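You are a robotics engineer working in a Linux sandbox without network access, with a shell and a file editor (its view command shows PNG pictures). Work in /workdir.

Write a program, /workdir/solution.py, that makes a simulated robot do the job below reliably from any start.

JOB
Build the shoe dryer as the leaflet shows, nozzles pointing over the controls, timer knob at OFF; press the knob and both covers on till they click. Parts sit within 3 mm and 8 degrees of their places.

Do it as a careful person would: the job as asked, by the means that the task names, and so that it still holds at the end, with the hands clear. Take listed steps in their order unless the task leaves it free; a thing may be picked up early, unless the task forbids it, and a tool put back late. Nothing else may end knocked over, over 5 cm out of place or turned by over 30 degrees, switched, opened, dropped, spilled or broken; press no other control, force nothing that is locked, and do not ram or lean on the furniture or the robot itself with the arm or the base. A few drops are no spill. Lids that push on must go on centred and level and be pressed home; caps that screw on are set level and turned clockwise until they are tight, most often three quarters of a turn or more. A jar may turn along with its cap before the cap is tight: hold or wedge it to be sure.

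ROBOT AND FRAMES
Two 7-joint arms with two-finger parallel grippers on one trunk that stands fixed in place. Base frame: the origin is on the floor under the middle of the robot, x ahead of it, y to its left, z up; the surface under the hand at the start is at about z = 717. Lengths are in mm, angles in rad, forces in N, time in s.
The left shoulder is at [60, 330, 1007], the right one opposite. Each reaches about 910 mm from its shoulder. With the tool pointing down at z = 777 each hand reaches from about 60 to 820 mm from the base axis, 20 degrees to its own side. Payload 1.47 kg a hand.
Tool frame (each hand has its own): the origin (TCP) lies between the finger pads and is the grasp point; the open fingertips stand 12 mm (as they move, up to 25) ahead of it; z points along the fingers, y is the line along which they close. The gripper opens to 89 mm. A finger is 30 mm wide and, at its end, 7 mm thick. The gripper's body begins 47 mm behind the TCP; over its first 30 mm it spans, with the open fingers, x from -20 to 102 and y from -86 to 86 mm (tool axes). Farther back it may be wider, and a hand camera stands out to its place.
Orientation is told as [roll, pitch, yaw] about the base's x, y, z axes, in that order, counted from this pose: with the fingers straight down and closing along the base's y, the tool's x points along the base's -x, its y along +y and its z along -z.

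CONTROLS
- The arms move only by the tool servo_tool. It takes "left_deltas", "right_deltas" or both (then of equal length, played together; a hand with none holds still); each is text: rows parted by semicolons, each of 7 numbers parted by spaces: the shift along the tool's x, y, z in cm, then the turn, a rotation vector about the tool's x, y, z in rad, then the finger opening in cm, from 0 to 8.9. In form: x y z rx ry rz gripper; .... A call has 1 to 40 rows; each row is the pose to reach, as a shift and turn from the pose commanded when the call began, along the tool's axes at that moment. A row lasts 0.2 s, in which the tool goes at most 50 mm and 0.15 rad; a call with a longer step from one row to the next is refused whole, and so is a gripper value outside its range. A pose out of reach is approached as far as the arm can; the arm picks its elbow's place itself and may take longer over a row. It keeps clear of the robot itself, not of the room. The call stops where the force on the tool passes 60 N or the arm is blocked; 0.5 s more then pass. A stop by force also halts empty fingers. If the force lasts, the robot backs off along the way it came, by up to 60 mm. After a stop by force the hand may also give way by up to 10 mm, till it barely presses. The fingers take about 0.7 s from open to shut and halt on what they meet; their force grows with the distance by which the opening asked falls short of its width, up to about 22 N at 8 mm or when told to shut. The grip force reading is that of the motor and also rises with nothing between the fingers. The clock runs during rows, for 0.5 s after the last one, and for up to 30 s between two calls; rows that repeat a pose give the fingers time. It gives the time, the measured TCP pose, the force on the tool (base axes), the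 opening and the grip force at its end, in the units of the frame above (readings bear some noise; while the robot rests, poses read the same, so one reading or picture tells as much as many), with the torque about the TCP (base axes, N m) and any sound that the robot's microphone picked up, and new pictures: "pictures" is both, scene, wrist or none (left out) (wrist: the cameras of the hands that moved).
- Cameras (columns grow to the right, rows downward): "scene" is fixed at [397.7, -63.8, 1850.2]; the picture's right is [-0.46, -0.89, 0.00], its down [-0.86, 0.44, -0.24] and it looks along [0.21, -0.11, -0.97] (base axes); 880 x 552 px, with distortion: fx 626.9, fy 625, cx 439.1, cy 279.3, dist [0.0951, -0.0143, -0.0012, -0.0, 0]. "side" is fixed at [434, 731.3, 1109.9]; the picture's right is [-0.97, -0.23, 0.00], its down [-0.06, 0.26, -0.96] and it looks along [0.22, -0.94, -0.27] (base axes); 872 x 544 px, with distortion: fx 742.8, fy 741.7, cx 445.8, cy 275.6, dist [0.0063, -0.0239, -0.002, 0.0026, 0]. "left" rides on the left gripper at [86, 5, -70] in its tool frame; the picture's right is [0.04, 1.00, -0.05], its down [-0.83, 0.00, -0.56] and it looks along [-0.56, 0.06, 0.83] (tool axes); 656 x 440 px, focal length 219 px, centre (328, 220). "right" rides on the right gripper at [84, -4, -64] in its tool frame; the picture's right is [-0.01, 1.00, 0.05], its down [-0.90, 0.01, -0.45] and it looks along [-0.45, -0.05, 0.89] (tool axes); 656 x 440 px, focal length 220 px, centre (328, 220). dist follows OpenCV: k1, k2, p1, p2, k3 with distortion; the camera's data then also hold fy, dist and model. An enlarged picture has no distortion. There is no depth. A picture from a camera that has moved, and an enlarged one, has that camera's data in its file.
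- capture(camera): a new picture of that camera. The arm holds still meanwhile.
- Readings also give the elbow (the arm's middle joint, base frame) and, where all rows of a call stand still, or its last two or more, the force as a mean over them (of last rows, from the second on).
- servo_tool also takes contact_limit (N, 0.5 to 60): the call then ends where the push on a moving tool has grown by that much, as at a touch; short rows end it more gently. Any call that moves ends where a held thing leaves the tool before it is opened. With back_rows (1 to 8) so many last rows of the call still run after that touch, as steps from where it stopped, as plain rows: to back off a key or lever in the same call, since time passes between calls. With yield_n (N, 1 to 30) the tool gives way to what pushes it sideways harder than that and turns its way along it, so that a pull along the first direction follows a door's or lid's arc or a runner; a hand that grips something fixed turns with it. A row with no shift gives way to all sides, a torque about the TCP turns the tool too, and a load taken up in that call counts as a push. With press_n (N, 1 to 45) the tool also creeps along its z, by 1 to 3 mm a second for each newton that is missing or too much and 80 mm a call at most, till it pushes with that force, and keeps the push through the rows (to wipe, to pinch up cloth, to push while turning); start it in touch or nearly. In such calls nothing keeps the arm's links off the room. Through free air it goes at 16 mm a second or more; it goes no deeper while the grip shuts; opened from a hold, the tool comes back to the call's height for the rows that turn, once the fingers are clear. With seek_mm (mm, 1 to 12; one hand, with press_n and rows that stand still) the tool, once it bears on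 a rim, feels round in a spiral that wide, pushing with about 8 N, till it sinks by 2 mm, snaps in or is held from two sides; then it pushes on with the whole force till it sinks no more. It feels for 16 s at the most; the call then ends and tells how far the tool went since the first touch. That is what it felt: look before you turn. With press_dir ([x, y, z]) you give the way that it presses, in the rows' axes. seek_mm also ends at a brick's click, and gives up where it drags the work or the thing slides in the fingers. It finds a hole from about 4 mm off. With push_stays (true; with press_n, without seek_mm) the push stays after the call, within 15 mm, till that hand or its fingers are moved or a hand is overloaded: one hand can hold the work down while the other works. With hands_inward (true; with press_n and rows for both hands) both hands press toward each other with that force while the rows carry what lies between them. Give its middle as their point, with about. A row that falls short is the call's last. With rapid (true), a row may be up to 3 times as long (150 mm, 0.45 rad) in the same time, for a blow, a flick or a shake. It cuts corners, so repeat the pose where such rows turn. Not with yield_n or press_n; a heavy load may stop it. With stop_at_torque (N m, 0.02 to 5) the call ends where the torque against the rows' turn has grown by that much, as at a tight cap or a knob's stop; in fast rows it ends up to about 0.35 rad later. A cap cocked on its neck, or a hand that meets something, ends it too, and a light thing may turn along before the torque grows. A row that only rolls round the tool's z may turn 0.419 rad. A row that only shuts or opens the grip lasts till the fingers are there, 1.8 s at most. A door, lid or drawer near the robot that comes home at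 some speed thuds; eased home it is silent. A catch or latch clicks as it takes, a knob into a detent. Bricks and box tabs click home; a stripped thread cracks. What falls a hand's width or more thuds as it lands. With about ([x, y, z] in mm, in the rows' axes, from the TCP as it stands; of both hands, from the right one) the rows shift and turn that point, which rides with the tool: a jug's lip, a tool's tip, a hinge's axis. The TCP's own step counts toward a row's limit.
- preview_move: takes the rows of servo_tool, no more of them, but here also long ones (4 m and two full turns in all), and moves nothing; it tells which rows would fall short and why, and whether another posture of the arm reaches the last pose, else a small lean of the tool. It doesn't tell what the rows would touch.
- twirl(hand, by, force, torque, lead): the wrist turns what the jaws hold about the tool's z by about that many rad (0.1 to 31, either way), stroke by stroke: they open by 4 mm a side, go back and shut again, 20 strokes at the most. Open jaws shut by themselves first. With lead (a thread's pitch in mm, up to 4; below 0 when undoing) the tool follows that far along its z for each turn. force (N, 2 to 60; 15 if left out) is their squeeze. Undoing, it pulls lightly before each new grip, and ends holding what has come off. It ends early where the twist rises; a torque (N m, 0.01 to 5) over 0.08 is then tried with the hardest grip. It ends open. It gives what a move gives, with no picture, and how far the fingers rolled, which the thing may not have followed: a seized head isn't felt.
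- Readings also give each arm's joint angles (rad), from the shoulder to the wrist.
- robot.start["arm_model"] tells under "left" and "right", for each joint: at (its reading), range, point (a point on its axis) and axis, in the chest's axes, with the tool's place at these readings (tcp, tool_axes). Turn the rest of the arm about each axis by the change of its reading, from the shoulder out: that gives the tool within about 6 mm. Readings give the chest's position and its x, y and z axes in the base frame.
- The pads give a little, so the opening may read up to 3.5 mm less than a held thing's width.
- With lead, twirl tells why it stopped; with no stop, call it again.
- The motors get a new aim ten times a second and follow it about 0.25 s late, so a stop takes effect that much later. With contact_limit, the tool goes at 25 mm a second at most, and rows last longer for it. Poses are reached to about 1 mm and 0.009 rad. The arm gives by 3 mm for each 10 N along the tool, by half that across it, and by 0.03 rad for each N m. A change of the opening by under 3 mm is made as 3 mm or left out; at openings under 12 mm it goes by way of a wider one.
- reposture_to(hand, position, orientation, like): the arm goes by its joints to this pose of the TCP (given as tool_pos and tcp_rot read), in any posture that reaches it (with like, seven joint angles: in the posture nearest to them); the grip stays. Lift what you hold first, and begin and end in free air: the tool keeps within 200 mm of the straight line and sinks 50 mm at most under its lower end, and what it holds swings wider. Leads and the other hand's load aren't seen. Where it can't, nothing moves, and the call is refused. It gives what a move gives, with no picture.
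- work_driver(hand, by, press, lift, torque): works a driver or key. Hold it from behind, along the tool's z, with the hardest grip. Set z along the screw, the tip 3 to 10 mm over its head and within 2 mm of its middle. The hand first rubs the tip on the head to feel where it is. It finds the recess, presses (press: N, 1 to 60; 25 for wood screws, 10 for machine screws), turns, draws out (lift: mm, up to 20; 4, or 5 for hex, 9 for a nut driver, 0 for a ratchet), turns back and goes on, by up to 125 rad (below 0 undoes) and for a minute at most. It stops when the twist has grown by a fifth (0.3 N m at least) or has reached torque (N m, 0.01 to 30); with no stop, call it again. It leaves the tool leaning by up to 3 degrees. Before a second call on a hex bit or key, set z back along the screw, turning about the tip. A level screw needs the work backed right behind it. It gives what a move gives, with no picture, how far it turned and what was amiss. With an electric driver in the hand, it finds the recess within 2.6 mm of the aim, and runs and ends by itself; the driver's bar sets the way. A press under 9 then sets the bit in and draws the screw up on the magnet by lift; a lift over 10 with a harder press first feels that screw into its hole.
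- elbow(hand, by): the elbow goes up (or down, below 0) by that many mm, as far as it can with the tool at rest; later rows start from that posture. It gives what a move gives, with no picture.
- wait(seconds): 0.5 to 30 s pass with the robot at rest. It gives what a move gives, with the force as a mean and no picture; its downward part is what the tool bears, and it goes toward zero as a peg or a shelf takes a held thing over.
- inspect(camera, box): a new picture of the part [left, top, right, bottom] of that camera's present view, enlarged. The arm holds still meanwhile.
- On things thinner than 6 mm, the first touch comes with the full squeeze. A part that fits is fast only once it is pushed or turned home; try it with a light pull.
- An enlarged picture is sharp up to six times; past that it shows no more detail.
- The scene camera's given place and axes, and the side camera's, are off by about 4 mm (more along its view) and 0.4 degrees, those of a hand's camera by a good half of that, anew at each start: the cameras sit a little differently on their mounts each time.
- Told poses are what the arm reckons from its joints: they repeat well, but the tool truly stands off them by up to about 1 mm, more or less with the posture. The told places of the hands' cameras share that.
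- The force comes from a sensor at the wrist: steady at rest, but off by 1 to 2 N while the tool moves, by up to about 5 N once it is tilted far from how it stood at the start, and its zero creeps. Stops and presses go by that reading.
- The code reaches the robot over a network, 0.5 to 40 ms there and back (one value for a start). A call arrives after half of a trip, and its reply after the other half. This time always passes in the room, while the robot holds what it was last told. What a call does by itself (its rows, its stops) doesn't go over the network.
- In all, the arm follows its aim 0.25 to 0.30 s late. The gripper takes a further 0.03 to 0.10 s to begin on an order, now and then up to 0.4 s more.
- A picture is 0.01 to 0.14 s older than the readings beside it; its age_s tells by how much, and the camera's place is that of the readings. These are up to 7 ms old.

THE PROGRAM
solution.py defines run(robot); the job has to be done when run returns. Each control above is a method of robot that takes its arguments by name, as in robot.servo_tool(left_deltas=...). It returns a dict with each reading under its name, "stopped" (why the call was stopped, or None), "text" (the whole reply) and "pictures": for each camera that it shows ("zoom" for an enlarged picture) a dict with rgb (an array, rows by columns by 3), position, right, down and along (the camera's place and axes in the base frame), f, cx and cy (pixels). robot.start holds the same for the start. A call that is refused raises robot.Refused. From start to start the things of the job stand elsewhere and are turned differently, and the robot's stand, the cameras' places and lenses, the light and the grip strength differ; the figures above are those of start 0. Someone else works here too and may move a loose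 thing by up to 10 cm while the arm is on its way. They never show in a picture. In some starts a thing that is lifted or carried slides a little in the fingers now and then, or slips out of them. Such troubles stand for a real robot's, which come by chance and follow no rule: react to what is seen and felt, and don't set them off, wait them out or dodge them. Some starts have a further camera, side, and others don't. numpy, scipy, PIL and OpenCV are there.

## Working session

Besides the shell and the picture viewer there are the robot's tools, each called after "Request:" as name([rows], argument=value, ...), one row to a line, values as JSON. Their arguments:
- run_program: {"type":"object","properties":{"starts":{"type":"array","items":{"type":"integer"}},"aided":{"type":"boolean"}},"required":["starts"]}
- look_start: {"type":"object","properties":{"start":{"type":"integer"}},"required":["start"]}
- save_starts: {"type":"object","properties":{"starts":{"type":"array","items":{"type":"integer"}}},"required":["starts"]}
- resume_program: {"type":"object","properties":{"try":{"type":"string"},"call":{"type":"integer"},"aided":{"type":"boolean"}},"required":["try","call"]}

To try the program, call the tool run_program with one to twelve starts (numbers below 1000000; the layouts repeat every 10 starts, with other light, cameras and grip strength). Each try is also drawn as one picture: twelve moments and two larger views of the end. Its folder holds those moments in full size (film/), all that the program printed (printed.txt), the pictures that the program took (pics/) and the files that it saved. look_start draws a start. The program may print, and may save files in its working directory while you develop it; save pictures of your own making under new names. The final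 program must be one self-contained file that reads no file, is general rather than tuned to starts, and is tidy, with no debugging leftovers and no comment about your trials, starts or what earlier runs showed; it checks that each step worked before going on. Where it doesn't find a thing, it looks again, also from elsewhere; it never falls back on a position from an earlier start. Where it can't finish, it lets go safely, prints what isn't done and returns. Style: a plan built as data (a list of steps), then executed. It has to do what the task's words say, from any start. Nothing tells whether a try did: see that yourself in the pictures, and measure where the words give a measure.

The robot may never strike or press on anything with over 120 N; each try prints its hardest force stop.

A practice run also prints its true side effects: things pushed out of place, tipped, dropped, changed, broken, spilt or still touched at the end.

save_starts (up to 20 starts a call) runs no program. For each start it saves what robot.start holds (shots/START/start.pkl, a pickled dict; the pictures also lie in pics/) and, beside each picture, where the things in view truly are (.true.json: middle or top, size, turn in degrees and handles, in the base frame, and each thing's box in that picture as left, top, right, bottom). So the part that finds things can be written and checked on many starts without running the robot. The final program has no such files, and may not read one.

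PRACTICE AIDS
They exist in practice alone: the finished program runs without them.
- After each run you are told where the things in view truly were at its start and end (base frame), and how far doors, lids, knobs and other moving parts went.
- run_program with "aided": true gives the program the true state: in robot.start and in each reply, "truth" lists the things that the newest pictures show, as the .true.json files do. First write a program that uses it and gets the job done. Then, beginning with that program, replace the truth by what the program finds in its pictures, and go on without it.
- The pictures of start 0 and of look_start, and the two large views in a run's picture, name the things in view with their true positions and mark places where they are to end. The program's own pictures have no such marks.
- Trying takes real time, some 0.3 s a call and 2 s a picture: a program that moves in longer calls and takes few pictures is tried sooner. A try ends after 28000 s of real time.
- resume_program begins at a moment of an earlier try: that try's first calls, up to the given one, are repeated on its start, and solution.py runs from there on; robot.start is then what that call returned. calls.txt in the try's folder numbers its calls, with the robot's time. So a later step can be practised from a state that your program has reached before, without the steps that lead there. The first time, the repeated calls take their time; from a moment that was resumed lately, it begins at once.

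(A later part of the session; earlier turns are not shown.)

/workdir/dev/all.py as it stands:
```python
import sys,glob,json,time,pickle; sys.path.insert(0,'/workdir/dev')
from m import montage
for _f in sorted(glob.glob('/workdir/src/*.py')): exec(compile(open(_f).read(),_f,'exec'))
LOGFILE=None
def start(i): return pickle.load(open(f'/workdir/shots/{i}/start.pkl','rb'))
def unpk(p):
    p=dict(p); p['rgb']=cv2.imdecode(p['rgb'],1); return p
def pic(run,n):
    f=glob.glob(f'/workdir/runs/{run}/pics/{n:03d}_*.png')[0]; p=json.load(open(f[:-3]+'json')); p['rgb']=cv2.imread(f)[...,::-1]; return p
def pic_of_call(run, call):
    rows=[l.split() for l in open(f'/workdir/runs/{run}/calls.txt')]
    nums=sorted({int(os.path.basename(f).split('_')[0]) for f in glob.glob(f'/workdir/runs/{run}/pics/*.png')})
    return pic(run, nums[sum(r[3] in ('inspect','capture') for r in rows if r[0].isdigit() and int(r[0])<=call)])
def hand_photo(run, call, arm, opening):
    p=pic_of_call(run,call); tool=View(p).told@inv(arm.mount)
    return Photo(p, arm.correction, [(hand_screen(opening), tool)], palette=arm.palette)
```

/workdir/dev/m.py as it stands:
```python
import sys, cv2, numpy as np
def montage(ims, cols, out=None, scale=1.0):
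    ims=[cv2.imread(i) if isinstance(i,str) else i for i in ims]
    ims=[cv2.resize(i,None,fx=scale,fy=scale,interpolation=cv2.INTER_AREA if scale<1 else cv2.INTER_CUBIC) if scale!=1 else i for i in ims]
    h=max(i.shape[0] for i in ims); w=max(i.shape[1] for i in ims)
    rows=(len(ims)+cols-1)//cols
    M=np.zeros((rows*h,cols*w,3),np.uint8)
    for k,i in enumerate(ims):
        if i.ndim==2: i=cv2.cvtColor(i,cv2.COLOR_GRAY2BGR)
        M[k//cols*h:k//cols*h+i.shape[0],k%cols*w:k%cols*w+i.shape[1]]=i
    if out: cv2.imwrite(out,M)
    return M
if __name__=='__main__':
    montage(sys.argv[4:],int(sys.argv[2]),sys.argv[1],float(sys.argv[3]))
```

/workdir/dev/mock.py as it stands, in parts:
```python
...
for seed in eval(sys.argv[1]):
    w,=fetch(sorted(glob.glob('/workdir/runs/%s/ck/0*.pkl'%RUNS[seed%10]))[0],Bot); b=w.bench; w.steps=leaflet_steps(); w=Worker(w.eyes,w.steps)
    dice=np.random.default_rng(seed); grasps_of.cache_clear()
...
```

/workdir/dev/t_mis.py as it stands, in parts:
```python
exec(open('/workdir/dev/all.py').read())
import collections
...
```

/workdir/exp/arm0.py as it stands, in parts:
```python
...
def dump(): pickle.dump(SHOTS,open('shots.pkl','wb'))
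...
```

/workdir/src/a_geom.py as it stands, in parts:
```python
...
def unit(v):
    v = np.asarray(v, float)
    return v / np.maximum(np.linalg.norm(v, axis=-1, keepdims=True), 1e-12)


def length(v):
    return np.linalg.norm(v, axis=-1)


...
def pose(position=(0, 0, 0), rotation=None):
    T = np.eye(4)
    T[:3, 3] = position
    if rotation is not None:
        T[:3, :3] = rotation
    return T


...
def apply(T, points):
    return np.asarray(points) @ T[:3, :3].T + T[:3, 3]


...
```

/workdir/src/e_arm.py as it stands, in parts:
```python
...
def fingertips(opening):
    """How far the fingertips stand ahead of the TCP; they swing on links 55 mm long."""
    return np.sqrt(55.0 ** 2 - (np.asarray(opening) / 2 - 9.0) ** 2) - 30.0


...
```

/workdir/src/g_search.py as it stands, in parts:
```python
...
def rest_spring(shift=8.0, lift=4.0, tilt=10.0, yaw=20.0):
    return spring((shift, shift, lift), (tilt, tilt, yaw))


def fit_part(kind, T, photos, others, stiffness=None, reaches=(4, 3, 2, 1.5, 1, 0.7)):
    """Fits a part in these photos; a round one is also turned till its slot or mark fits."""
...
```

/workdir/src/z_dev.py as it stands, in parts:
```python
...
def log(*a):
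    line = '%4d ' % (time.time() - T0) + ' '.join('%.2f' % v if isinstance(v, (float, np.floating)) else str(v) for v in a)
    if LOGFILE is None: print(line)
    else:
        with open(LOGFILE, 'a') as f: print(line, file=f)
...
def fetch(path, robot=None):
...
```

Request:
run_program(starts=[228,229,230,231,232,234,235,237])

```text
start 228: the program ran to its end; ended at 1364 s after 1079 calls; force stops 0; side effects: none; picture: runs/031_start228/film.png
truly, at the start (base frame, mm): fan wheel middle [580.0, 292.0, 732.0], turned -106.0 degrees; air filter middle [645.0, -35.0, 727.0], turned 175.0 degrees; cedar block middle [604.0, -292.0, 731.0], turned -124.0 degrees; drip cup middle [666.0, 374.0, 724.0], turned 147.0 degrees; long air tube middle [756.0, 188.0, 785.0], turned 93.0 degrees; toe nozzle middle [718.0, 269.0, 736.0], turned 48.0 degrees; drip cup middle [530.0, 150.0, 723.0], turned 98.0 degrees; long air tube middle [673.0, 183.0, 785.0], turned 93.0 degrees; toe nozzle middle [667.0, 281.0, 756.0], turned -177.0 degrees; drip cup middle [566.0, -193.0, 726.0], turned -7.0 degrees; short air tube middle [871.0, -388.0, 757.0], turned 43.0 degrees; toe nozzle middle [759.0, -268.0, 734.0], turned 12.0 degrees; drip cup middle [585.0, -382.0, 726.0], turned 26.0 degrees; short air tube middle [861.0, -271.0, 757.0], turned -159.0 degrees; toe nozzle middle [699.0, -400.0, 724.0], turned 29.0 degrees; intake cover middle [537.0, -25.0, 725.0], turned -164.0 degrees
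truly, at the end (base frame, mm): fan wheel middle [742.0, -22.0, 747.0], turned -177.0 degrees; air filter middle [743.0, -22.0, 769.0], turned 85.0 degrees; cedar block middle [747.0, -105.0, 766.0], turned -87.0 degrees; drip cup middle [810.0, 16.0, 770.0], turned 93.0 degrees; long air tube middle [807.0, 85.0, 832.0], turned 93.0 degrees; toe nozzle middle [788.0, 84.0, 919.0], turned -86.0 degrees; drip cup middle [806.0, 85.0, 770.0], turned -89.0 degrees; long air tube middle [810.0, 16.0, 832.0], turned 93.0 degrees; toe nozzle middle [796.0, -53.0, 863.0], turned -87.0 degrees; drip cup middle [814.0, -53.0, 771.0], turned -87.0 degrees; short air tube middle [814.0, -52.0, 804.0], turned 93.0 degrees; toe nozzle middle [792.0, 15.0, 919.0], turned -87.0 degrees; drip cup middle [818.0, -121.0, 771.0], turned 94.0 degrees; short air tube middle [818.0, -121.0, 804.0], turned -87.0 degrees; toe nozzle middle [799.0, -122.0, 863.0], turned -87.0 degrees; intake cover middle [742.0, -22.0, 773.0], turned -8.0 degrees
Trying anew: no nozzle could be found and taken.
Trying anew: no nozzle could be found and taken.
Trying anew: no nozzle could be found and taken.
The shoe dryer is built.

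start 229: the program ran to its end; ended at 1095 s after 911 calls; force stops 0; side effects: none; picture: runs/031_start229/film.png
truly, at the start (base frame, mm): fan wheel middle [594.0, 257.0, 732.0], turned -135.0 degrees; air filter middle [516.0, 156.0, 724.0], turned 139.0 degrees; cedar block middle [851.0, -63.0, 730.0], turned -159.0 degrees; drip cup middle [502.0, 330.0, 726.0], turned -106.0 degrees; long air tube middle [702.0, 373.0, 786.0], turned 101.0 degrees; toe nozzle middle [692.0, 443.0, 732.0], turned -166.0 degrees; drip cup middle [482.0, 503.0, 726.0], turned -138.0 degrees; long air tube middle [619.0, 356.0, 786.0], turned 101.0 degrees; toe nozzle middle [600.0, 454.0, 756.0], turned -169.0 degrees; drip cup middle [537.0, 4.0, 722.0], turned -132.0 degrees; short air tube middle [652.0, -41.0, 757.0], turned -17.0 degrees; toe nozzle middle [831.0, -186.0, 728.0], turned 101.0 degrees; drip cup middle [619.0, -297.0, 717.0], turned 27.0 degrees; short air tube middle [686.0, -226.0, 757.0], turned -166.0 degrees; toe nozzle middle [713.0, -111.0, 732.0], turned -70.0 degrees; intake cover middle [631.0, 76.0, 728.0], turned 32.0 degrees
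truly, at the end (base frame, mm): fan wheel middle [718.0, 160.0, 747.0], turned 132.0 degrees; air filter middle [718.0, 160.0, 769.0], turned -73.0 degrees; cedar block middle [735.0, 77.0, 766.0], turned 101.0 degrees; drip cup middle [781.0, 208.0, 771.0], turned 101.0 degrees; long air tube middle [781.0, 208.0, 834.0], turned 101.0 degrees; toe nozzle middle [790.0, 67.0, 865.0], turned -78.0 degrees; drip cup middle [795.0, 139.0, 771.0], turned 101.0 degrees; long air tube middle [767.0, 276.0, 833.0], turned 102.0 degrees; toe nozzle middle [776.0, 136.0, 865.0], turned -79.0 degrees; drip cup middle [808.0, 71.0, 771.0], turned 102.0 degrees; short air tube middle [794.0, 139.0, 805.0], turned 102.0 degrees; toe nozzle middle [749.0, 273.0, 921.0], turned -79.0 degrees; drip cup middle [767.0, 276.0, 771.0], turned 101.0 degrees; short air tube middle [808.0, 71.0, 805.0], turned -79.0 degrees; toe nozzle middle [762.0, 204.0, 921.0], turned -79.0 degrees; intake cover middle [718.0, 160.0, 773.0], turned 120.0 degrees
The shoe dryer is built.

start 230: the program ran to its end; ended at 1092 s after 914 calls; force stops 0; side effects: none; picture: runs/031_start230/film.png
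truly, at the start (base frame, mm): fan wheel middle [532.0, -148.0, 738.0], turned 60.0 degrees; air filter middle [497.0, -197.0, 729.0], turned 158.0 degrees; cedar block middle [642.0, -604.0, 736.0], turned -1.0 degrees; drip cup middle [871.0, 125.0, 731.0], turned -64.0 degrees; long air tube middle [763.0, -6.0, 793.0], turned 73.0 degrees; toe nozzle middle [807.0, 86.0, 763.0], turned 167.0 degrees; drip cup middle [595.0, 102.0, 731.0], turned 103.0 degrees; long air tube middle [700.0, 7.0, 793.0], turned 81.0 degrees; toe nozzle middle [735.0, 104.0, 739.0], turned -11.0 degrees; drip cup middle [496.0, -424.0, 731.0], turned -91.0 degrees; short air tube middle [573.0, -421.0, 764.0], turned -13.0 degrees; toe nozzle middle [662.0, -536.0, 763.0], turned -13.0 degrees; drip cup middle [442.0, -558.0, 731.0], turned 112.0 degrees; short air tube middle [719.0, -463.0, 764.0], turned -101.0 degrees; toe nozzle middle [578.0, -516.0, 763.0], turned -13.0 degrees; intake cover middle [589.0, -287.0, 734.0], turned -35.0 degrees
truly, at the end (base frame, mm): fan wheel middle [709.0, -218.0, 754.0], turned 77.0 degrees; air filter middle [709.0, -219.0, 776.0], turned 40.0 degrees; cedar block middle [689.0, -303.0, 773.0], turned -103.0 degrees; drip cup middle [804.0, -131.0, 778.0], turned -103.0 degrees; long air tube middle [804.0, -130.0, 842.0], turned 77.0 degrees; toe nozzle middle [769.0, -196.0, 932.0], turned -103.0 degrees; drip cup middle [772.0, -270.0, 778.0], turned 77.0 degrees; long air tube middle [788.0, -200.0, 842.0], turned 77.0 degrees; toe nozzle middle [785.0, -126.0, 932.0], turned -103.0 degrees; drip cup middle [755.0, -340.0, 778.0], turned -103.0 degrees; short air tube middle [755.0, -339.0, 813.0], turned -103.0 degrees;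 toe nozzle middle [753.0, -265.0, 874.0], turned -103.0 degrees; drip cup middle [788.0, -201.0, 778.0], turned -103.0 degrees; short air tube middle [772.0, -270.0, 813.0], turned -103.0 degrees; toe nozzle middle [737.0, -334.0, 874.0], turned -103.0 degrees; intake cover middle [709.0, -219.0, 780.0], turned 10.0 degrees
Trying anew: the fingers missed the fan wheel.
Trying anew: no drip cup could be found and taken.
The shoe dryer is built.

start 231: the program ran to its end; ended at 1254 s after 1030 calls; force stops 0; side effects: none; picture: runs/031_start231/film.png
truly, at the start (base frame, mm): fan wheel middle [535.0, 204.0, 750.0], turned 112.0 degrees; air filter middle [581.0, 22.0, 744.0], turned -86.0 degrees; cedar block middle [652.0, 138.0, 748.0], turned -78.0 degrees; drip cup middle [564.0, 93.0, 743.0], turned 126.0 degrees; long air tube middle [705.0, 297.0, 804.0], turned 88.0 degrees; toe nozzle middle [644.0, 456.0, 743.0], turned 3.0 degrees; drip cup middle [517.0, 415.0, 743.0], turned 21.0 degrees; long air tube middle [660.0, 271.0, 804.0], turned 107.0 degrees; toe nozzle middle [634.0, 394.0, 774.0], turned -175.0 degrees; drip cup middle [614.0, -232.0, 743.0], turned -69.0 degrees; short air tube middle [762.0, -255.0, 775.0], turned 145.0 degrees; toe nozzle middle [856.0, -217.0, 741.0], turned 72.0 degrees; drip cup middle [661.0, -350.0, 735.0], turned 27.0 degrees; short air tube middle [557.0, -42.0, 775.0], turned -94.0 degrees; toe nozzle middle [718.0, -186.0, 745.0], turned -149.0 degrees; intake cover middle [791.0, 345.0, 746.0], turned 10.0 degrees
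truly, at the end (base frame, mm): fan wheel middle [719.0, 85.0, 765.0], turned -82.0 degrees; air filter middle [719.0, 85.0, 787.0], turned 70.0 degrees; cedar block middle [726.0, 0.0, 784.0], turned -85.0 degrees; drip cup middle [793.0, 56.0, 789.0], turned 95.0 degrees; long air tube middle [781.0, 196.0, 852.0], turned 95.0 degrees; toe nozzle middle [780.0, -16.0, 883.0], turned -85.0 degrees; drip cup middle [787.0, 126.0, 789.0], turned 94.0 degrees; long air tube middle [787.0, 126.0, 852.0], turned 95.0 degrees; toe nozzle middle [773.0, 55.0, 883.0], turned -86.0 degrees; drip cup middle [781.0, 196.0, 789.0], turned -85.0 degrees; short air tube middle [798.0, -14.0, 824.0], turned 95.0 degrees; toe nozzle middle [768.0, 124.0, 940.0], turned -85.0 degrees; drip cup middle [799.0, -14.0, 789.0], turned 95.0 degrees; short air tube middle [793.0, 56.0, 824.0], turned -85.0 degrees; toe nozzle middle [762.0, 194.0, 940.0], turned -85.0 degrees; intake cover middle [719.0, 85.0, 791.0], turned 61.0 degrees
Trying anew: the fingers met something on their way to the intake cover.
Trying anew: the part slipped out of the fingers.
Trying anew: no nozzle could be found and taken.
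The shoe dryer is built.

start 232: the program ran to its end; ended at 1408 s after 1166 calls; force stops 0; side effects: none; picture: runs/031_start232/film.png
truly, at the start (base frame, mm): fan wheel middle [641.0, 69.0, 733.0], turned 104.0 degrees; air filter middle [680.0, -157.0, 728.0], turned -125.0 degrees; cedar block middle [572.0, -134.0, 728.0], turned -123.0 degrees; drip cup middle [660.0, -435.0, 727.0], turned 169.0 degrees; long air tube middle [724.0, 155.0, 785.0], turned 117.0 degrees; toe nozzle middle [755.0, 343.0, 725.0], turned 160.0 degrees; drip cup middle [559.0, 217.0, 727.0], turned -87.0 degrees; long air tube middle [665.0, 157.0, 785.0], turned 100.0 degrees; toe nozzle middle [612.0, 343.0, 725.0], turned -112.0 degrees; drip cup middle [591.0, -231.0, 724.0], turned -3.0 degrees; short air tube middle [902.0, -268.0, 758.0], turned -72.0 degrees; toe nozzle middle [902.0, -402.0, 725.0], turned 57.0 degrees; drip cup middle [638.0, -57.0, 727.0], turned -97.0 degrees; short air tube middle [787.0, -287.0, 758.0], turned 103.0 degrees; toe nozzle middle [711.0, -236.0, 728.0], turned 126.0 degrees; intake cover middle [548.0, 122.0, 729.0], turned -126.0 degrees
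truly, at the end (base frame, mm): fan wheel middle [758.0, -39.0, 748.0], turned -27.0 degrees; air filter middle [758.0, -38.0, 769.0], turned -54.0 degrees; cedar block middle [772.0, -120.0, 766.0], turned 99.0 degrees; drip cup middle [831.0, -60.0, 771.0], turned -80.0 degrees; long air tube middle [809.0, 75.0, 832.0], turned 100.0 degrees; toe nozzle middle [826.0, -130.0, 863.0], turned -80.0 degrees; drip cup middle [844.0, -128.0, 771.0], turned -80.0 degrees; long air tube middle [820.0, 7.0, 832.0], turned 100.0 degrees; toe nozzle middle [813.0, -64.0, 863.0], turned -80.0 degrees; drip cup middle [808.0, 75.0, 771.0], turned 99.0 degrees; short air tube middle [844.0, -128.0, 805.0], turned -80.0 degrees; toe nozzle middle [791.0, 71.0, 918.0], turned -80.0 degrees; drip cup middle [820.0, 7.0, 771.0], turned -81.0 degrees; short air tube middle [832.0, -61.0, 805.0], turned 100.0 degrees; toe nozzle middle [802.0, 4.0, 918.0], turned -80.0 degrees; intake cover middle [758.0, -39.0, 773.0], turned -89.0 degrees
Trying anew: the part slipped out of the fingers.
Trying anew: no nozzle could be found and taken.
The shoe dryer is built.

start 234: the program ran to its end; ended at 1243 s after 1047 calls; force stops 0; side effects: none; picture: runs/031_start234/film.png
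truly, at the start (base frame, mm): fan wheel middle [562.0, 174.0, 734.0], turned 4.0 degrees; air filter middle [552.0, -112.0, 725.0], turned 82.0 degrees; cedar block middle [835.0, -234.0, 732.0], turned 176.0 degrees; drip cup middle [584.0, 272.0, 727.0], turned -130.0 degrees; long air tube middle [748.0, 229.0, 790.0], turned 97.0 degrees; toe nozzle middle [748.0, 315.0, 734.0], turned -86.0 degrees; drip cup middle [538.0, 360.0, 727.0], turned -117.0 degrees; long air tube middle [660.0, 218.0, 790.0], turned -85.0 degrees; toe nozzle middle [650.0, 331.0, 733.0], turned -80.0 degrees; drip cup middle [636.0, -211.0, 727.0], turned 131.0 degrees; short air tube middle [755.0, -469.0, 724.0], turned -6.0 degrees; toe nozzle middle [876.0, -283.0, 729.0], turned 143.0 degrees; drip cup middle [649.0, -294.0, 727.0], turned 29.0 degrees; short air tube middle [710.0, -475.0, 727.0], turned 86.0 degrees; toe nozzle middle [739.0, -292.0, 734.0], turned 7.0 degrees; intake cover middle [656.0, -80.0, 730.0], turned -165.0 degrees
truly, at the end (base frame, mm): fan wheel middle [749.0, 6.0, 750.0], turned -50.0 degrees; air filter middle [750.0, 6.0, 773.0], turned 46.0 degrees; cedar block middle [761.0, -81.0, 770.0], turned -83.0 degrees; drip cup middle [809.0, 124.0, 775.0], turned -83.0 degrees; long air tube middle [808.0, 124.0, 840.0], turned 98.0 degrees; toe nozzle middle [799.0, 50.0, 931.0], turned -82.0 degrees; drip cup middle [818.0, 52.0, 774.0], turned -82.0 degrees; long air tube middle [818.0, 52.0, 840.0], turned -82.0 degrees; toe nozzle middle [817.0, -95.0, 872.0], turned -83.0 degrees; drip cup middle [837.0, -92.0, 775.0], turned 97.0 degrees; short air tube middle [827.0, -20.0, 810.0], turned 97.0 degrees; toe nozzle middle [789.0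, 121.0, 931.0], turned -82.0 degrees; drip cup middle [827.0, -20.0, 775.0], turned -82.0 degrees; short air tube middle [836.0, -93.0, 810.0], turned 97.0 degrees; toe nozzle middle [807.0, -22.0, 872.0], turned -83.0 degrees; intake cover middle [749.0, 6.0, 777.0], turned 159.0 degrees
The shoe dryer is built.

start 235: the program ran to its end; ended at 1203 s after 994 calls; force stops 0; side effects: none; picture: runs/031_start235/film.png
truly, at the start (base frame, mm): fan wheel middle [443.0, 501.0, 733.0], turned 98.0 degrees; air filter middle [509.0, 235.0, 731.0], turned 38.0 degrees; cedar block middle [752.0, -251.0, 726.0], turned 31.0 degrees; drip cup middle [634.0, 134.0, 730.0], turned 58.0 degrees; long air tube middle [699.0, 380.0, 790.0], turned -76.0 degrees; toe nozzle middle [730.0, 441.0, 732.0], turned -11.0 degrees; drip cup middle [545.0, 83.0, 730.0], turned -148.0 degrees; long air tube middle [615.0, 366.0, 790.0], turned 100.0 degrees; toe nozzle middle [549.0, 507.0, 732.0], turned -24.0 degrees; drip cup middle [548.0, 12.0, 730.0], turned -155.0 degrees; short air tube middle [605.0, -249.0, 762.0], turned 4.0 degrees; toe nozzle middle [887.0, -126.0, 728.0], turned 110.0 degrees; drip cup middle [675.0, -274.0, 722.0], turned 94.0 degrees; short air tube middle [711.0, -169.0, 762.0], turned -61.0 degrees; toe nozzle middle [782.0, -29.0, 734.0], turned 29.0 degrees; intake cover middle [489.0, 402.0, 733.0], turned -159.0 degrees
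truly, at the end (base frame, mm): fan wheel middle [710.0, 166.0, 752.0], turned -20.0 degrees; air filter middle [710.0, 166.0, 774.0], turned -87.0 degrees; cedar block middle [724.0, 82.0, 771.0], turned 100.0 degrees; drip cup middle [774.0, 213.0, 776.0], turned 100.0 degrees; long air tube middle [774.0, 213.0, 838.0], turned -80.0 degrees; toe nozzle middle [767.0, 141.0, 870.0], turned -80.0 degrees; drip cup middle [798.0, 75.0, 776.0], turned -80.0 degrees; long air tube middle [762.0, 282.0, 838.0], turned 100.0 degrees; toe nozzle middle [779.0, 71.0, 870.0], turned -79.0 degrees; drip cup middle [786.0, 144.0, 776.0], turned -80.0 degrees; short air tube middle [785.0, 144.0, 810.0], turned 100.0 degrees; toe nozzle middle [755.0, 210.0, 926.0], turned -80.0 degrees; drip cup middle [762.0, 282.0, 776.0], turned -80.0 degrees; short air tube middle [797.0, 75.0, 810.0], turned -80.0 degrees; toe nozzle middle [743.0, 278.0, 926.0], turned -80.0 degrees; intake cover middle [710.0, 166.0, 778.0], turned -18.0 degrees
The shoe dryer is built.

start 237: the program ran to its end; ended at 714 s after 584 calls; force stops 0; side effects: none; picture: runs/031_start237/film.png
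truly, at the start (base frame, mm): fan wheel middle [556.0, -180.0, 749.0], turned 9.0 degrees; air filter middle [650.0, -198.0, 743.0], turned 136.0 degrees; cedar block middle [586.0, -551.0, 747.0], turned -57.0 degrees; drip cup middle [616.0, -55.0, 739.0], turned -25.0 degrees; long air tube middle [808.0, -197.0, 805.0], turned 58.0 degrees; toe nozzle middle [885.0, -52.0, 744.0], turned 14.0 degrees; drip cup middle [538.0, -293.0, 742.0], turned -49.0 degrees; long air tube middle [733.0, -149.0, 805.0], turned 58.0 degrees; toe nozzle middle [789.0, -60.0, 774.0], turned 148.0 degrees; drip cup middle [297.0, -625.0, 742.0], turned 141.0 degrees; short air tube middle [522.0, -509.0, 775.0], turned -74.0 degrees; toe nozzle middle [497.0, -718.0, 744.0], turned 47.0 degrees; drip cup middle [428.0, -393.0, 742.0], turned 59.0 degrees; short air tube middle [584.0, -380.0, 775.0], turned 56.0 degrees; toe nozzle middle [437.0, -615.0, 774.0], turned -32.0 degrees; intake cover middle [691.0, -10.0, 744.0], turned 21.0 degrees
truly, at the end (base frame, mm): fan wheel middle [657.0, -375.0, 765.0], turned -62.0 degrees; air filter middle [657.0, -375.0, 788.0], turned -75.0 degrees; drip cup middle [739.0, -383.0, 789.0], turned -121.0 degrees; long air tube middle [808.0, -197.0, 805.0], turned 58.0 degrees; toe nozzle middle [885.0, -51.0, 744.0], turned 14.0 degrees; drip cup middle [701.0, -445.0, 789.0], turned 59.0 degrees; long air tube middle [733.0, -149.0, 805.0], turned 58.0 degrees; toe nozzle middle [789.0, -60.0, 774.0], turned 148.0 degrees; drip cup middle [297.0, -625.0, 742.0], turned 141.0 degrees; short air tube middle [522.0, -509.0, 775.0], turned -74.0 degrees; toe nozzle middle [497.0, -718.0, 744.0], turned 47.0 degrees; drip cup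 middle [663.0, -489.0, 805.0], turned -80.0 degrees; short air tube middle [584.0, -380.0, 775.0], turned 56.0 degrees; toe nozzle middle [437.0, -615.0, 774.0], turned -32.0 degrees; intake cover middle [656.0, -375.0, 792.0], turned 91.0 degrees; cedar cover middle [610.0, -452.0, 792.0], turned 58.0 degrees
Trying anew: the drip cup does not go into its seat.
Trying anew: the drip cup does not go into its seat.
Trying anew: the right hand did not get there: the tool fell short.
Trying anew: the right hand did not get there: the tool fell short.
Trying anew: the right hand did not get there: the tool fell short.
Trying anew: the right hand did not get there: the tool fell short.
Trying anew: the right hand did not get there: the tool fell short.
Trying anew: the right hand did not get there: the tool fell short.
Trying anew: the right hand did not get there: the tool fell short.
Trying anew: the right hand did not get there: the tool fell short.
Trying anew: the right hand did not get there: the tool fell short.
Not fitted: drip cup, drip cup, short tube, short tube, long tube, long tube, nozzle, nozzle, nozzle, nozzle.
```

```bash
cd /workdir && n=$(grep -n "TROUBLE" runs/031_start237/log.txt | head -1 | cut -d: -f1); sed -n "$((n-62)),$((n+135))p" runs/031_start237/log.txt | grep -v "review\|reposture" | sed -e "s/\['stops so far.*//" -e "s/stopped in row \([0-9]*\) (right hand): the force on the tool changed.*/STOP \1/" -e "s/{'contact_limit': \([0-9]*\)}/cl\1/" | cut -c1-175 | grep -v "^ *[0-9]* *#[0-9]* t=[0-9]* r [0-9]*  at .*F \[[ -]*[01]\.[0-9 ]* [ -]*[01]\.[0-9 ]* [ -]*[01]\.[0-9 ]*\]"
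```

```text
 639    #435 t=484 r 16 cl6 at [ 755.  -377.4  811.6] err [ 0.  -0.2  0.1] 0.005 o 53.50 F [-0.1  0.1  0.4] elb 19  
 639   lowered 28.42 -1.48
 642   seat base 0.94 1427.51 0.12 [ 0.89 -0.43  0.57] [-0.1  -0.09 -0.02] 85
 643   misfit drip cup 0.94 801.80 [ 0.15 -0.02 -0.27] [ 0.19 -0.06  0.  ] 86 
 643 FITTED drip cup False
 647   base 0.93 [0.04 0.07 0.  ] 0.01
 652 ==== turn 8 call 450 done 8 missing ['peg', 'peg']
 652 MOVE drip cup right cost 3.68 lean 10>10 w 55.48 open [71. 64.] tips [-9.1  5.2  4.6] from [ 427.3 -392.4  736.2] yaw 59.1 tilt 0.1 to seat [ 668.6 -502.7  783.3] yaw 57.
 655   close drip cup 0.92 434.93 0.34 [ 0.35 -0.24 -0.52] [ 427.7 -392.6  735.7] yaw 57.7 tilt 0.1 91 
 655 MOVE drip cup right cost 3.68 lean 10>10 w 55.48 open [71. 64.] tips [-9.1  5.2  4.6] from [ 427.3 -392.4  736.2] yaw 59.1 tilt 0.1 to seat [ 668.6 -502.7  783.3] yaw 57.
 657    #455 t=500 r 10 cl5 at [ 421.9 -395.7  762.1] err [ 0.   0.3 -0.1] 0.004 o 71.20 F [-0.1 -0.6 -0.4] elb 7  
 661    #457 t=503 r 7 cl20 at [ 422.1 -395.5  792.5] err [0.2 0.5 0.3] 0.004 o 55.60 F [ 0.  -0.4 -0.8] elb 3  
 662   in hand drip cup 0.86 392.96 0.30 [0.56 0.01 0.82] [-0.2   0.4   0.69] 92 
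 667   seat base 0.84 759.60 0.23 [ 0.63 -0.53  0.06] [ 0.1  -0.15  0.14] 93
 669   in hand drip cup 0.86 775.14 0.22 [-0.17 -0.39  0.03] [ 0.06 -0.2  -0.46] 94 
 675    #466 t=512 r 17 cl6 at [ 664.4 -506.7  834.9] err [ 1.  -0.1 26.5] 0.006 o 55.20 F [-0.6 -0.4 -0.2] elb 14 STOP 7
 675   lowered 29.02 24.71
 678    #467 t=514 r 15 cl6 at [ 664.  -507.   834.9] err [-0.4 -0.3 26.2] 0.002 o 55.20 F [-0.4 -0.6 -0.3] elb 14 STOP 5
 678   lowered 24.71 24.72
 680    #468 t=515 r 4 cl25 at [ 662.9 -507.1  846.3] err [-1.1 -0.1 -0.7] 0.000 o 55.20 F [-0.5 -1.  -0.7] elb 14  
 681   seat base 0.87 765.04 0.23 [ 0.62 -0.33 -0.04] [ 0.15 -0.15 -0.01] 95
 682   in hand drip cup 0.85 772.11 0.22 [ 0.6   0.28 -0.53] [-0.05 -0.34 -0.26] 96 
 688    #474 t=520 r 17 cl6 at [ 662.6 -506.7  833.6] err [-0.8  0.7 25.2] 0.009 o 55.20 F [-0.3 -0.7 -0.4] elb 14 STOP 7
 688   lowered 28.94 23.94
 691    #475 t=522 r 14 cl6 at [ 662.6 -506.7  833.6] err [ 0.   0.  25.4] 0.000 o 55.20 F [-0.3 -0.7 -0.4] elb 14 STOP 4
 691   lowered 23.94 23.94
 740    #476 t=539 r 4 {'press_n': 10, 'press_dir': [0.17, 0.0, 0.99], 'seek_mm': 4} at [ 657.3 -509.7  829.3] err [-5.3 -3.  -4.3] 0.092 o 55.20 F [-2.4 -2.2  6.7] elb 16  ['
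 740   sought 19.71
 743    #477 t=540 r 12 cl6 at [ 657.1 -510.1  828.2] err [ 0.4 -2.3 25.5] 0.004 o 55.20 F [ 0.5 -2.5 -1.2] elb 16 STOP 4
 743   lowered 19.71 18.61
 747    #478 t=542 r 12 cl6 at [ 657.2 -510.   828.1] err [ 0.1  0.1 20. ] 0.000 o 55.20 F [ 1.2 -3.  -1. ] elb 15 STOP 5
 747   lowered 18.61 18.51
 751    #479 t=543 r 5 cl25 at [ 657.7 -507.   846. ] err [ 0.5  3.  -0.4] 0.021 o 55.20 F [-0.2 -0.7 -1.1] elb 14  
 752   seat base 0.79 841.46 0.25 [-3.96 -2.86 -1.26] [ 0.44 -0.26  0.29] 97
 754   in hand drip cup 0.85 736.40 0.24 [ 0.23  0.11 -0.37] [ 0.42  4.78 -0.45] 98 
 759    #484 t=548 r 17 cl6 at [ 659.8 -508.9  833.7] err [ 0.7  2.4 26.6] 0.023 o 55.20 F [ 0.4 -0.7  0.1] elb 15 STOP 6
 759   lowered 29.38 25.10
 762    #485 t=549 r 15 cl6 at [ 659.7 -509.   833.7] err [-0.1 -0.1 26.6] 0.005 o 55.20 F [ 0.1 -0.7 -0.3] elb 14 STOP 5
 762   lowered 25.10 25.10
 810    #486 t=566 r 4 {'press_n': 10, 'press_dir': [0.24, -0.01, 0.97], 'seek_mm': 4} at [ 655.5 -510.9  829.5] err [-4.2 -1.9 -4.2] 0.082 o 55.20 F [6.2 5.7 5.4] elb 14  ['t
 810   sought 21.05
 813    #487 t=568 r 13 cl6 at [ 655.3 -510.6  828.8] err [ 4.8  3.3 27.9] 0.003 o 55.20 F [ 0.7 -0.4 -1.5] elb 15 STOP 4
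 813   lowered 21.05 20.36
 815    #488 t=569 r 5 cl25 at [ 655.3 -511.1  845.5] err [ 0.  -0.5  0.3] 0.001 o 55.20 F [ 0.  -0.5 -0.7] elb 14  
 815 TROUBLE the drip cup does not go into its seat
 824   in hand drip cup 0.88 345.07 0.33 [ 1.02 -0.12 -0.08] [ -2.8    5.55 -10.94] 99 
 828    #496 t=580 r 6 cl3 at [660.  -90.3 763. ] err [0.8 0.3 1.2] 0.006 o 55.20 F [-0.3  0.8  1.7] elb 4  
 836   base 0.93 [-8.73 -3.95  0.  ] 0.83
 846 ==== turn 9 call 513 done 8 missing ['peg', 'peg']
 847 MOVE drip cup right cost 3.57 lean 0>0 w 55.48 open [71. 64.] tips [0.  0.  2.9] from [659.3 -86.2 735.6] yaw 147.9 tilt 0.4 to seat [ 661.5 -507.   783.3] yaw -121.4 til
 852   close drip cup 0.92 447.46 0.34 [-0.24 -0.03  0.16] [659.1 -86.3 735.8] yaw 143.5 tilt 0.1 104 
 852 MOVE drip cup right cost 3.00 lean 0>0 w 55.48 open [71. 64.] tips [0.  0.  2.9] from [659.1 -86.3 736.3] yaw 143.5 tilt 0.1 to seat [ 661.5 -507.   783.3] yaw 58.6 tilt 
 855    #520 t=605 r 10 cl5 at [658.7 -86.7 761. ] err [-0.3  0.   1.1] 0.004 o 70.80 F [-0.4 -0.4 -0.4] elb 4  
 861    #522 t=609 r 7 cl20 at [658.9 -86.8 790. ] err [-0.1 -0.1  0.1] 0.004 o 55.60 F [-0.1 -0.3 -0.5] elb 4  
 861   in hand drip cup 0.88 417.47 0.30 [0.23 0.04 0.97] [-0.34 -0.21 -0.81] 105 
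 871   seat base 0.87 1097.08 0.14 [ 0.08 -0.42  0.3 ] [ 0.13 -0.05  0.02] 106
 872   in hand drip cup 0.86 820.55 0.22 [ 0.31  0.25 -1.03] [   0.77   -1.14 -170.88] 107 
 888    #537 t=632 r 18 cl6 at [ 660.5 -505.9  833.1] err [ 0.3 -0.4 26.5] 0.000 o 55.20 F [-0.8 -0.2 -0.1] elb 255 STOP 7
 888   lowered 30.61 25.01
 892    #538 t=634 r 15 cl6 at [ 660.5 -505.9  833.1] err [ 0.   0.  26.5] 0.000 o 55.20 F [-0.8 -0.5 -0.2] elb 255 STOP 5
 892   lowered 25.01 25.01
 893    #539 t=635 r 4 cl25 at [ 660.  -505.9  844.8] err [-0.5  0.  -0.1] 0.000 o 55.20 F [-0.3 -0.4 -0.4] elb 253  
 894   seat base 0.93 1006.64 0.12 [ 0.35 -0.12 -0.4 ] [ 0.31 -0.02 -0.01] 108
 895   in hand drip cup 0.87 816.04 0.22 [ 0.4  -0.09  0.54] [-0.09  0.33 -0.41] 109 
 903    #546 t=641 r 21 cl6 at [ 659.9 -504.8  832.7] err [ 0.1  0.3 26.3] 0.000 o 55.20 F [-0.6 -0.3  0.4] elb 258 STOP 10
 903   lowered 36.57 24.77
 906    #547 t=643 r 15 cl6 at [ 659.9 -504.9  832.7] err [ 0.  -0.1 26.3] 0.000 o 55.20 F [-0.7 -0.3  0.1] elb 258 STOP 4
 906   lowered 24.77 24.77
 947    #548 t=660 r 4 {'press_n': 10, 'press_dir': [0.0, -0.0, 1.0], 'seek_mm': 4} at [ 661.3 -503.2  832.9] err [1.4 1.7 0.2] 0.011 o 55.20 F [-3.5  1.   8.6] elb 252  ['rig
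 947   sought 24.97
 950    #549 t=661 r 15 cl6 at [ 661.3 -503.4  833. ] err [ 0.6 -0.4 33. ] 0.013 o 55.20 F [-0.1 -0.1 -0.1] elb 251 STOP 4
 950   lowered 24.97 25.07
 952    #550 t=663 r 4 cl25 at [ 661.7 -502.1  844. ] err [ 0.4  1.3 -0.7] 0.000 o 55.20 F [-0.3 -0.1 -0.4] elb 248  
 953   seat base 0.93 1021.66 0.12 [ 0.66 -0.24 -0.37] [0.31 0.   0.09] 110
 954   in hand drip cup 0.87 816.33 0.22 [ 0.   -0.1  -0.36] [ 0.28 -0.75 -0.15] 111 
 961    #557 t=669 r 20 cl6 at [ 661.7 -500.4  832.7] err [-0.2  0.2 26.6] 0.000 o 55.20 F [-0.7 -0.4  0.2] elb 255 STOP 9
 961   lowered 36.10 25.10
 964    #558 t=670 r 15 cl6 at [ 661.7 -500.4  832.7] err [ 0.   0.  26.6] 0.000 o 55.20 F [-0.4 -0.2  0.5] elb 254 STOP 5
 964   lowered 25.10 25.10
1004    #559 t=688 r 4 {'press_n': 10, 'press_dir': [0.0, -0.01, 1.0], 'seek_mm': 4} at [ 662.2 -501.5  832.7] err [ 0.5 -1.1  0. ] 0.012 o 55.20 F [ 0.1 -1.6  8. ] elb 253  [
1004   sought 25.09
1007    #560 t=689 r 15 cl6 at [ 661.9 -500.4  832.7] err [ 2.  -0.5 33.8] 0.020 o 55.20 F [-0.3 -0.7  0.1] elb 249 STOP 5
1007   lowered 25.09 25.10
1009    #561 t=690 r 4 cl25 at [ 661.2 -499.2  844.4] err [-0.7  1.2 -0. ] 0.000 o 55.20 F [-0.7 -0.3 -0.5] elb 248  
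1009 TROUBLE the drip cup does not go into its seat
1016    #564 t=696 r 16 cl4 at [ 659.1 -494.3  832.8] err [ 0.3  0.6 24.5] 0.003 o 55.20 F [-0.9 -0.3  0.5] elb 261 STOP 12
1021 TROUBLE the right hand did not get there: the tool fell short
1022 TROUBLE the right hand did not get there: the tool fell short
1023 TROUBLE the right hand did not get there: the tool fell short
1024 TROUBLE the right hand did not get there: the tool fell short
1025 TROUBLE the right hand did not get there: the tool fell short
1026 TROUBLE the right hand did not get there: the tool fell short
1027 TROUBLE the right hand did not get there: the tool fell short
1028 TROUBLE the right hand did not get there: the tool fell short
1029 TROUBLE the right hand did not get there: the tool fell short
```

View /workdir/runs/031_start237/film.png

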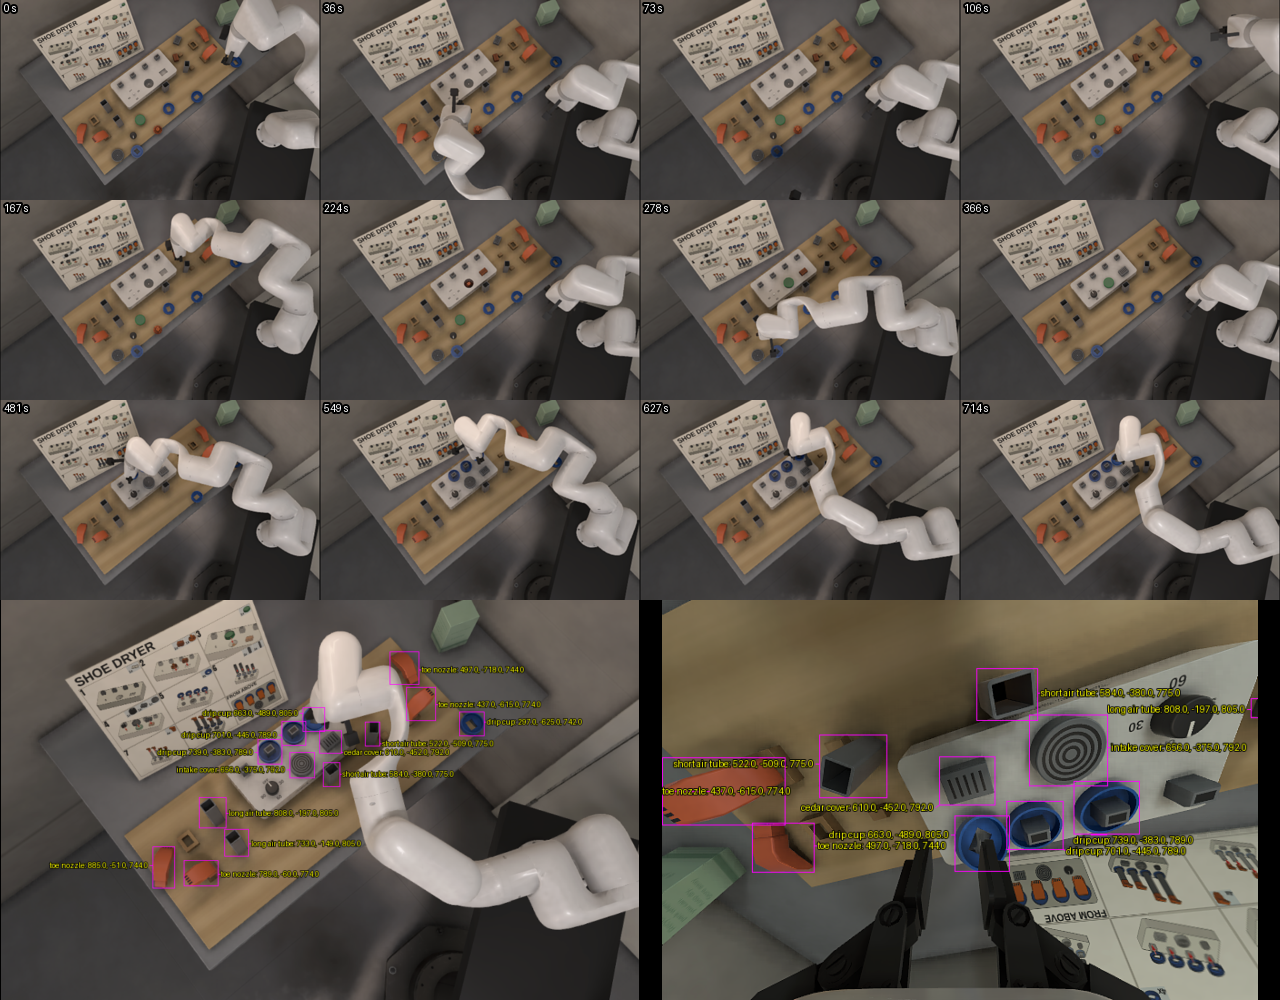

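```bash
cd /workdir && R=runs/031_start237/ov; python3 dev/m.py v/a.png 2 1 $R/093* $R/094* $R/105* $R/107*; sed -n '/#530 /,/#537 /p;/#561 /,/#570 /p' runs/031_start237/log.txt | sed -e "s/\['stops so far.*//" | cut -c1-260
```

```text
1009    #561 t=690 r 4 {'contact_limit': 25} at [ 661.2 -499.2  844.4] err [-0.7  1.2 -0. ] 0.000 o 55.20 F [-0.7 -0.3 -0.5] elb 248  
1009 TROUBLE the drip cup does not go into its seat
1011 reposture right -1.72 -1.52 248.57 216.47 1.19 0.21 t=692.0
1012    #563 t=693 r 6  at [ 658.8 -494.9  865.4] err [  41.9 -103.9   -0.5] 0.328 o 55.20 F [-0.5 -0.1 -0.4] elb 257  ['right hand out of reach, approached as far as the arm can: row 3 (row 3: joint 7 at its end (1 is at the shoulder); short by 10.0 mm and 0.
1016    #564 t=696 r 16 {'contact_limit': 4} at [ 659.1 -494.3  832.8] err [ 0.3  0.6 24.5] 0.003 o 55.20 F [-0.9 -0.3  0.5] elb 261 stopped in row 12 (right hand): the force on the tool changed by as much as was asked; the commanded pose now lies on the row's
1018    #565 t=697 r 1  at [ 659.1 -494.3  832.8] err [0. 0. 0.] 0.000 o 65.10 F [-0.8 -0.2 -0.2] elb 261  
1019    #566 t=699 r 6  at [ 659.2 -494.   877.1] err [ 0.3  0.5 -0.7] 0.001 o 65.10 F [-0.6 -0.4 -0.4] elb 253  
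1020 reposture right -1.83 -1.83 253.68 253.70 0.14 0.00 t=700.0
1021    #568 t=701 r 6  at [ 655.7 -492.8  878.9] err [161.3 -73.7 -62.6] 0.515 o 30.00 F [-0.6 -0.3  0.1] elb 257  ['right hand out of reach, approached as far as the arm can: row 1 (row 1: joint 7 at its end (1 is at the shoulder); short by 14.0 mm and 0.035
1021 TROUBLE the right hand did not get there: the tool fell short
1021 reposture right -1.83 -1.80 257.92 255.13 1.30 0.03 t=702.1
1022    #570 t=703 r 6  at [ 652.9 -490.4  879.4] err [160.3 -72.2 -62.7] 0.518 o 30.00 F [-0.4 -0.3 -0.3] elb 257  ['right hand out of reach, approached as far as the arm can: row 1 (row 1: joint 7 at its end (1 is at the shoulder); short by 14.0 mm and 0.035
```

View /workdir/v/a.png

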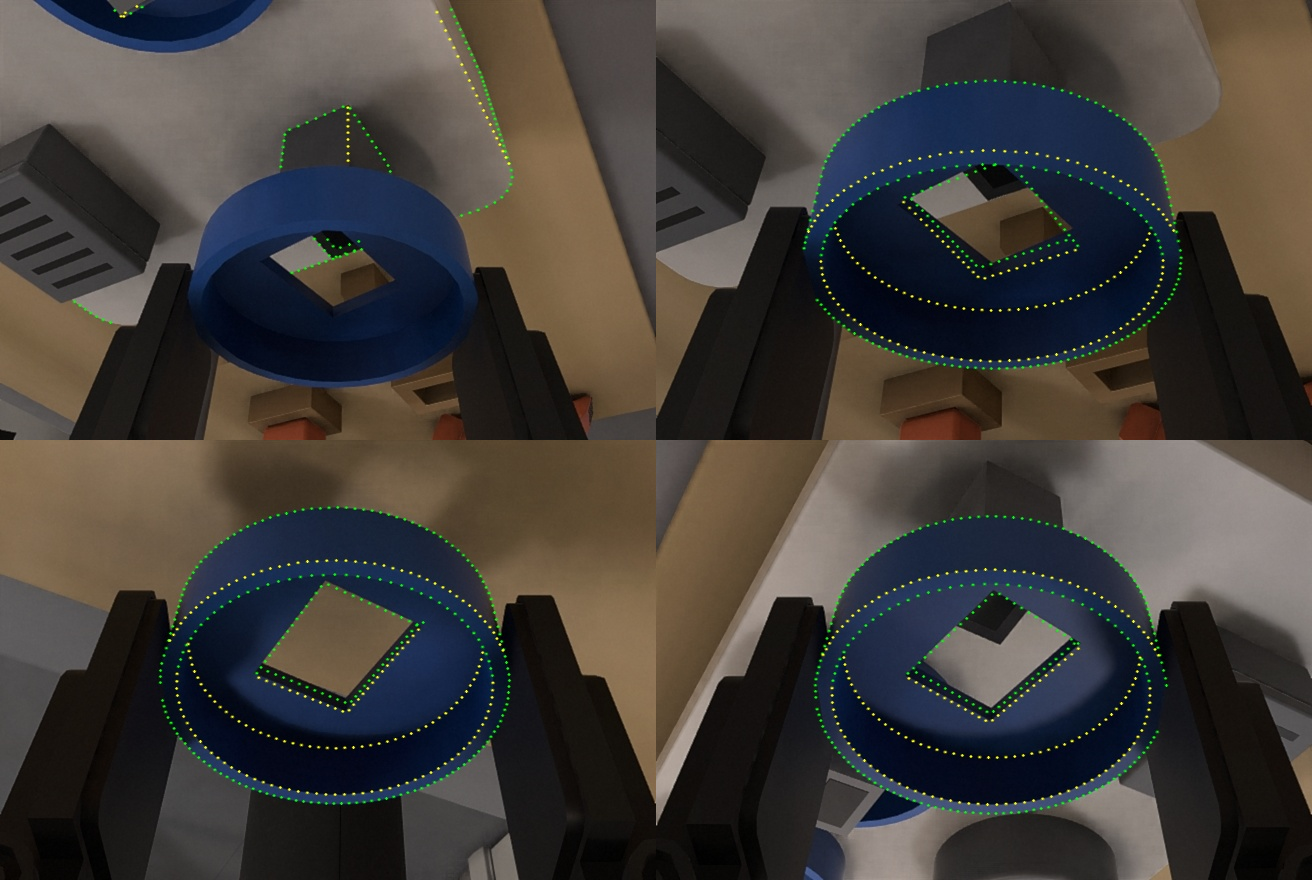

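```bash
cd /workdir && cat dev/inhand.py | head -30; sed -n 457,466p runs/031_start237/calls.txt; cat > dev/cup_data.py <<'EOF'
exec(open('/workdir/dev/all.py').read())
# in-hand photos of cups right after the lift and over the seat
out=[]
for d in sorted(glob.glob('/workdir/runs/0[23][1468]_start[12]??')):
    R=d.split('/')[-1]
    if not os.path.exists(d+'/log.txt'): continue
    w,=fetch(sorted(glob.glob(d+'/ck/0*.pkl'))[0]); b=w.bench
    kind=next(t.kind for t in b.things if t.kind.name=='drip cup')
    rows={int(r[0]):r[3] for r in map(str.split,open(d+'/calls.txt')) if r[0].isdigit()}
    for l in open(d+'/log.txt'):
        if m:=re.search(r'#(\d+) t=\d+ ([lr]) .* o ([\d.]+) F',l): call,arm,o=int(m[1]),b.arms['lr'.index(m[2])],float(m[3])
        if m:=re.search(r'MOVE .*tips \[(.*?)\]',l): tips=np.array(m[1].split(),float)
        if 'in hand drip cup' in l:
            c=call+1
            while rows[c+1] in('inspect','capture'): c+=1
            ph=hand_photo(R,c,arm,o); tool=ph.screens[0][1]
            tip=apply(tool,Z*fingertips(o)); zz=unit(tool[:3,2]*[1,1,0]) if abs(tool[2,2])<0.998 else tool[:3,0]
            fits=[fit_part(kind,pose(tip-Z*tips[2]+s*zz*length(tips[:2])),[ph],[],rest_spring(),(6,4,3,2,1.5,1,.7)) for s in (1,-1)]
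            f=max(fits,key=lambda f:f.support)
            if f.support>0.7:
                crop=ph.crop(apply(f.pose,kind.shape.corners),14,0.2); crop.palette=None; crop._blurred={}
                out.append((R,c,kind.scale,crop,f.pose,f.support))
    print(R,len(out),flush=True)
pickle.dump(out,open('/workdir/dev/cups.pkl','wb'))
EOF
timeout 570 python3 dev/cup_data.py | tail -3
```

```text
import sys,re,glob,numpy as np,collections
S=collections.defaultdict(list)
for f in sorted(sum((glob.glob(f'/workdir/runs/{a}_*/log.txt') for a in sys.argv[1:]),[])):
    first=False
    for n,l in enumerate(open(f)):
        if m:=re.search(r'==== turn (\d+)',l):
            if int(m[1])>36: break
        if m:=re.search(r'  close ([a-z ]+) ([\d.]+) .*?\] \[(.*?)\]',l): first=True; cl=l.strip(); cpos=np.array(m[3].split(),float)
        if m:=re.search(r'MOVE .* lean (\S+) .* from \[(.*?)\] yaw \S+ tilt (\S+)',l): src=np.array(m[2].split(),float); lean=m[1]; tilt=m[3]
        if first and (m:=re.search(r'  in hand ([a-z ]+) ([\d.]+) .*?\[(.*?)\] \[(.*?)\]',l)):
            first=False; d=np.array(m[3].split(),float); a=np.array(m[4].split(),float); S[m[1]].append(np.linalg.norm(d))
            if np.linalg.norm(d)>4.5: print(f.split('/')[-2],n,m[1],m[2],d.round(1),a.round(),'lean',lean,'tilt',tilt,'src-close',(src-cpos).round(1),cl.split()[-1],cl.split('[')[0].split()[-3])
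for k,v in S.items(): print(k,len(v),np.percentile(v,[50,90,99]).round(1))
457 503.3 s servo_tool
458 503.3 s inspect
459 505.5 s servo_tool
460 507.2 s servo_tool
461 507.3 s inspect
462 507.3 s capture
463 507.4 s inspect
464 509.4 s servo_tool
465 510.5 s servo_tool
466 512.4 s servo_tool
031_start234 259
031_start235 269
031_start237 281
```

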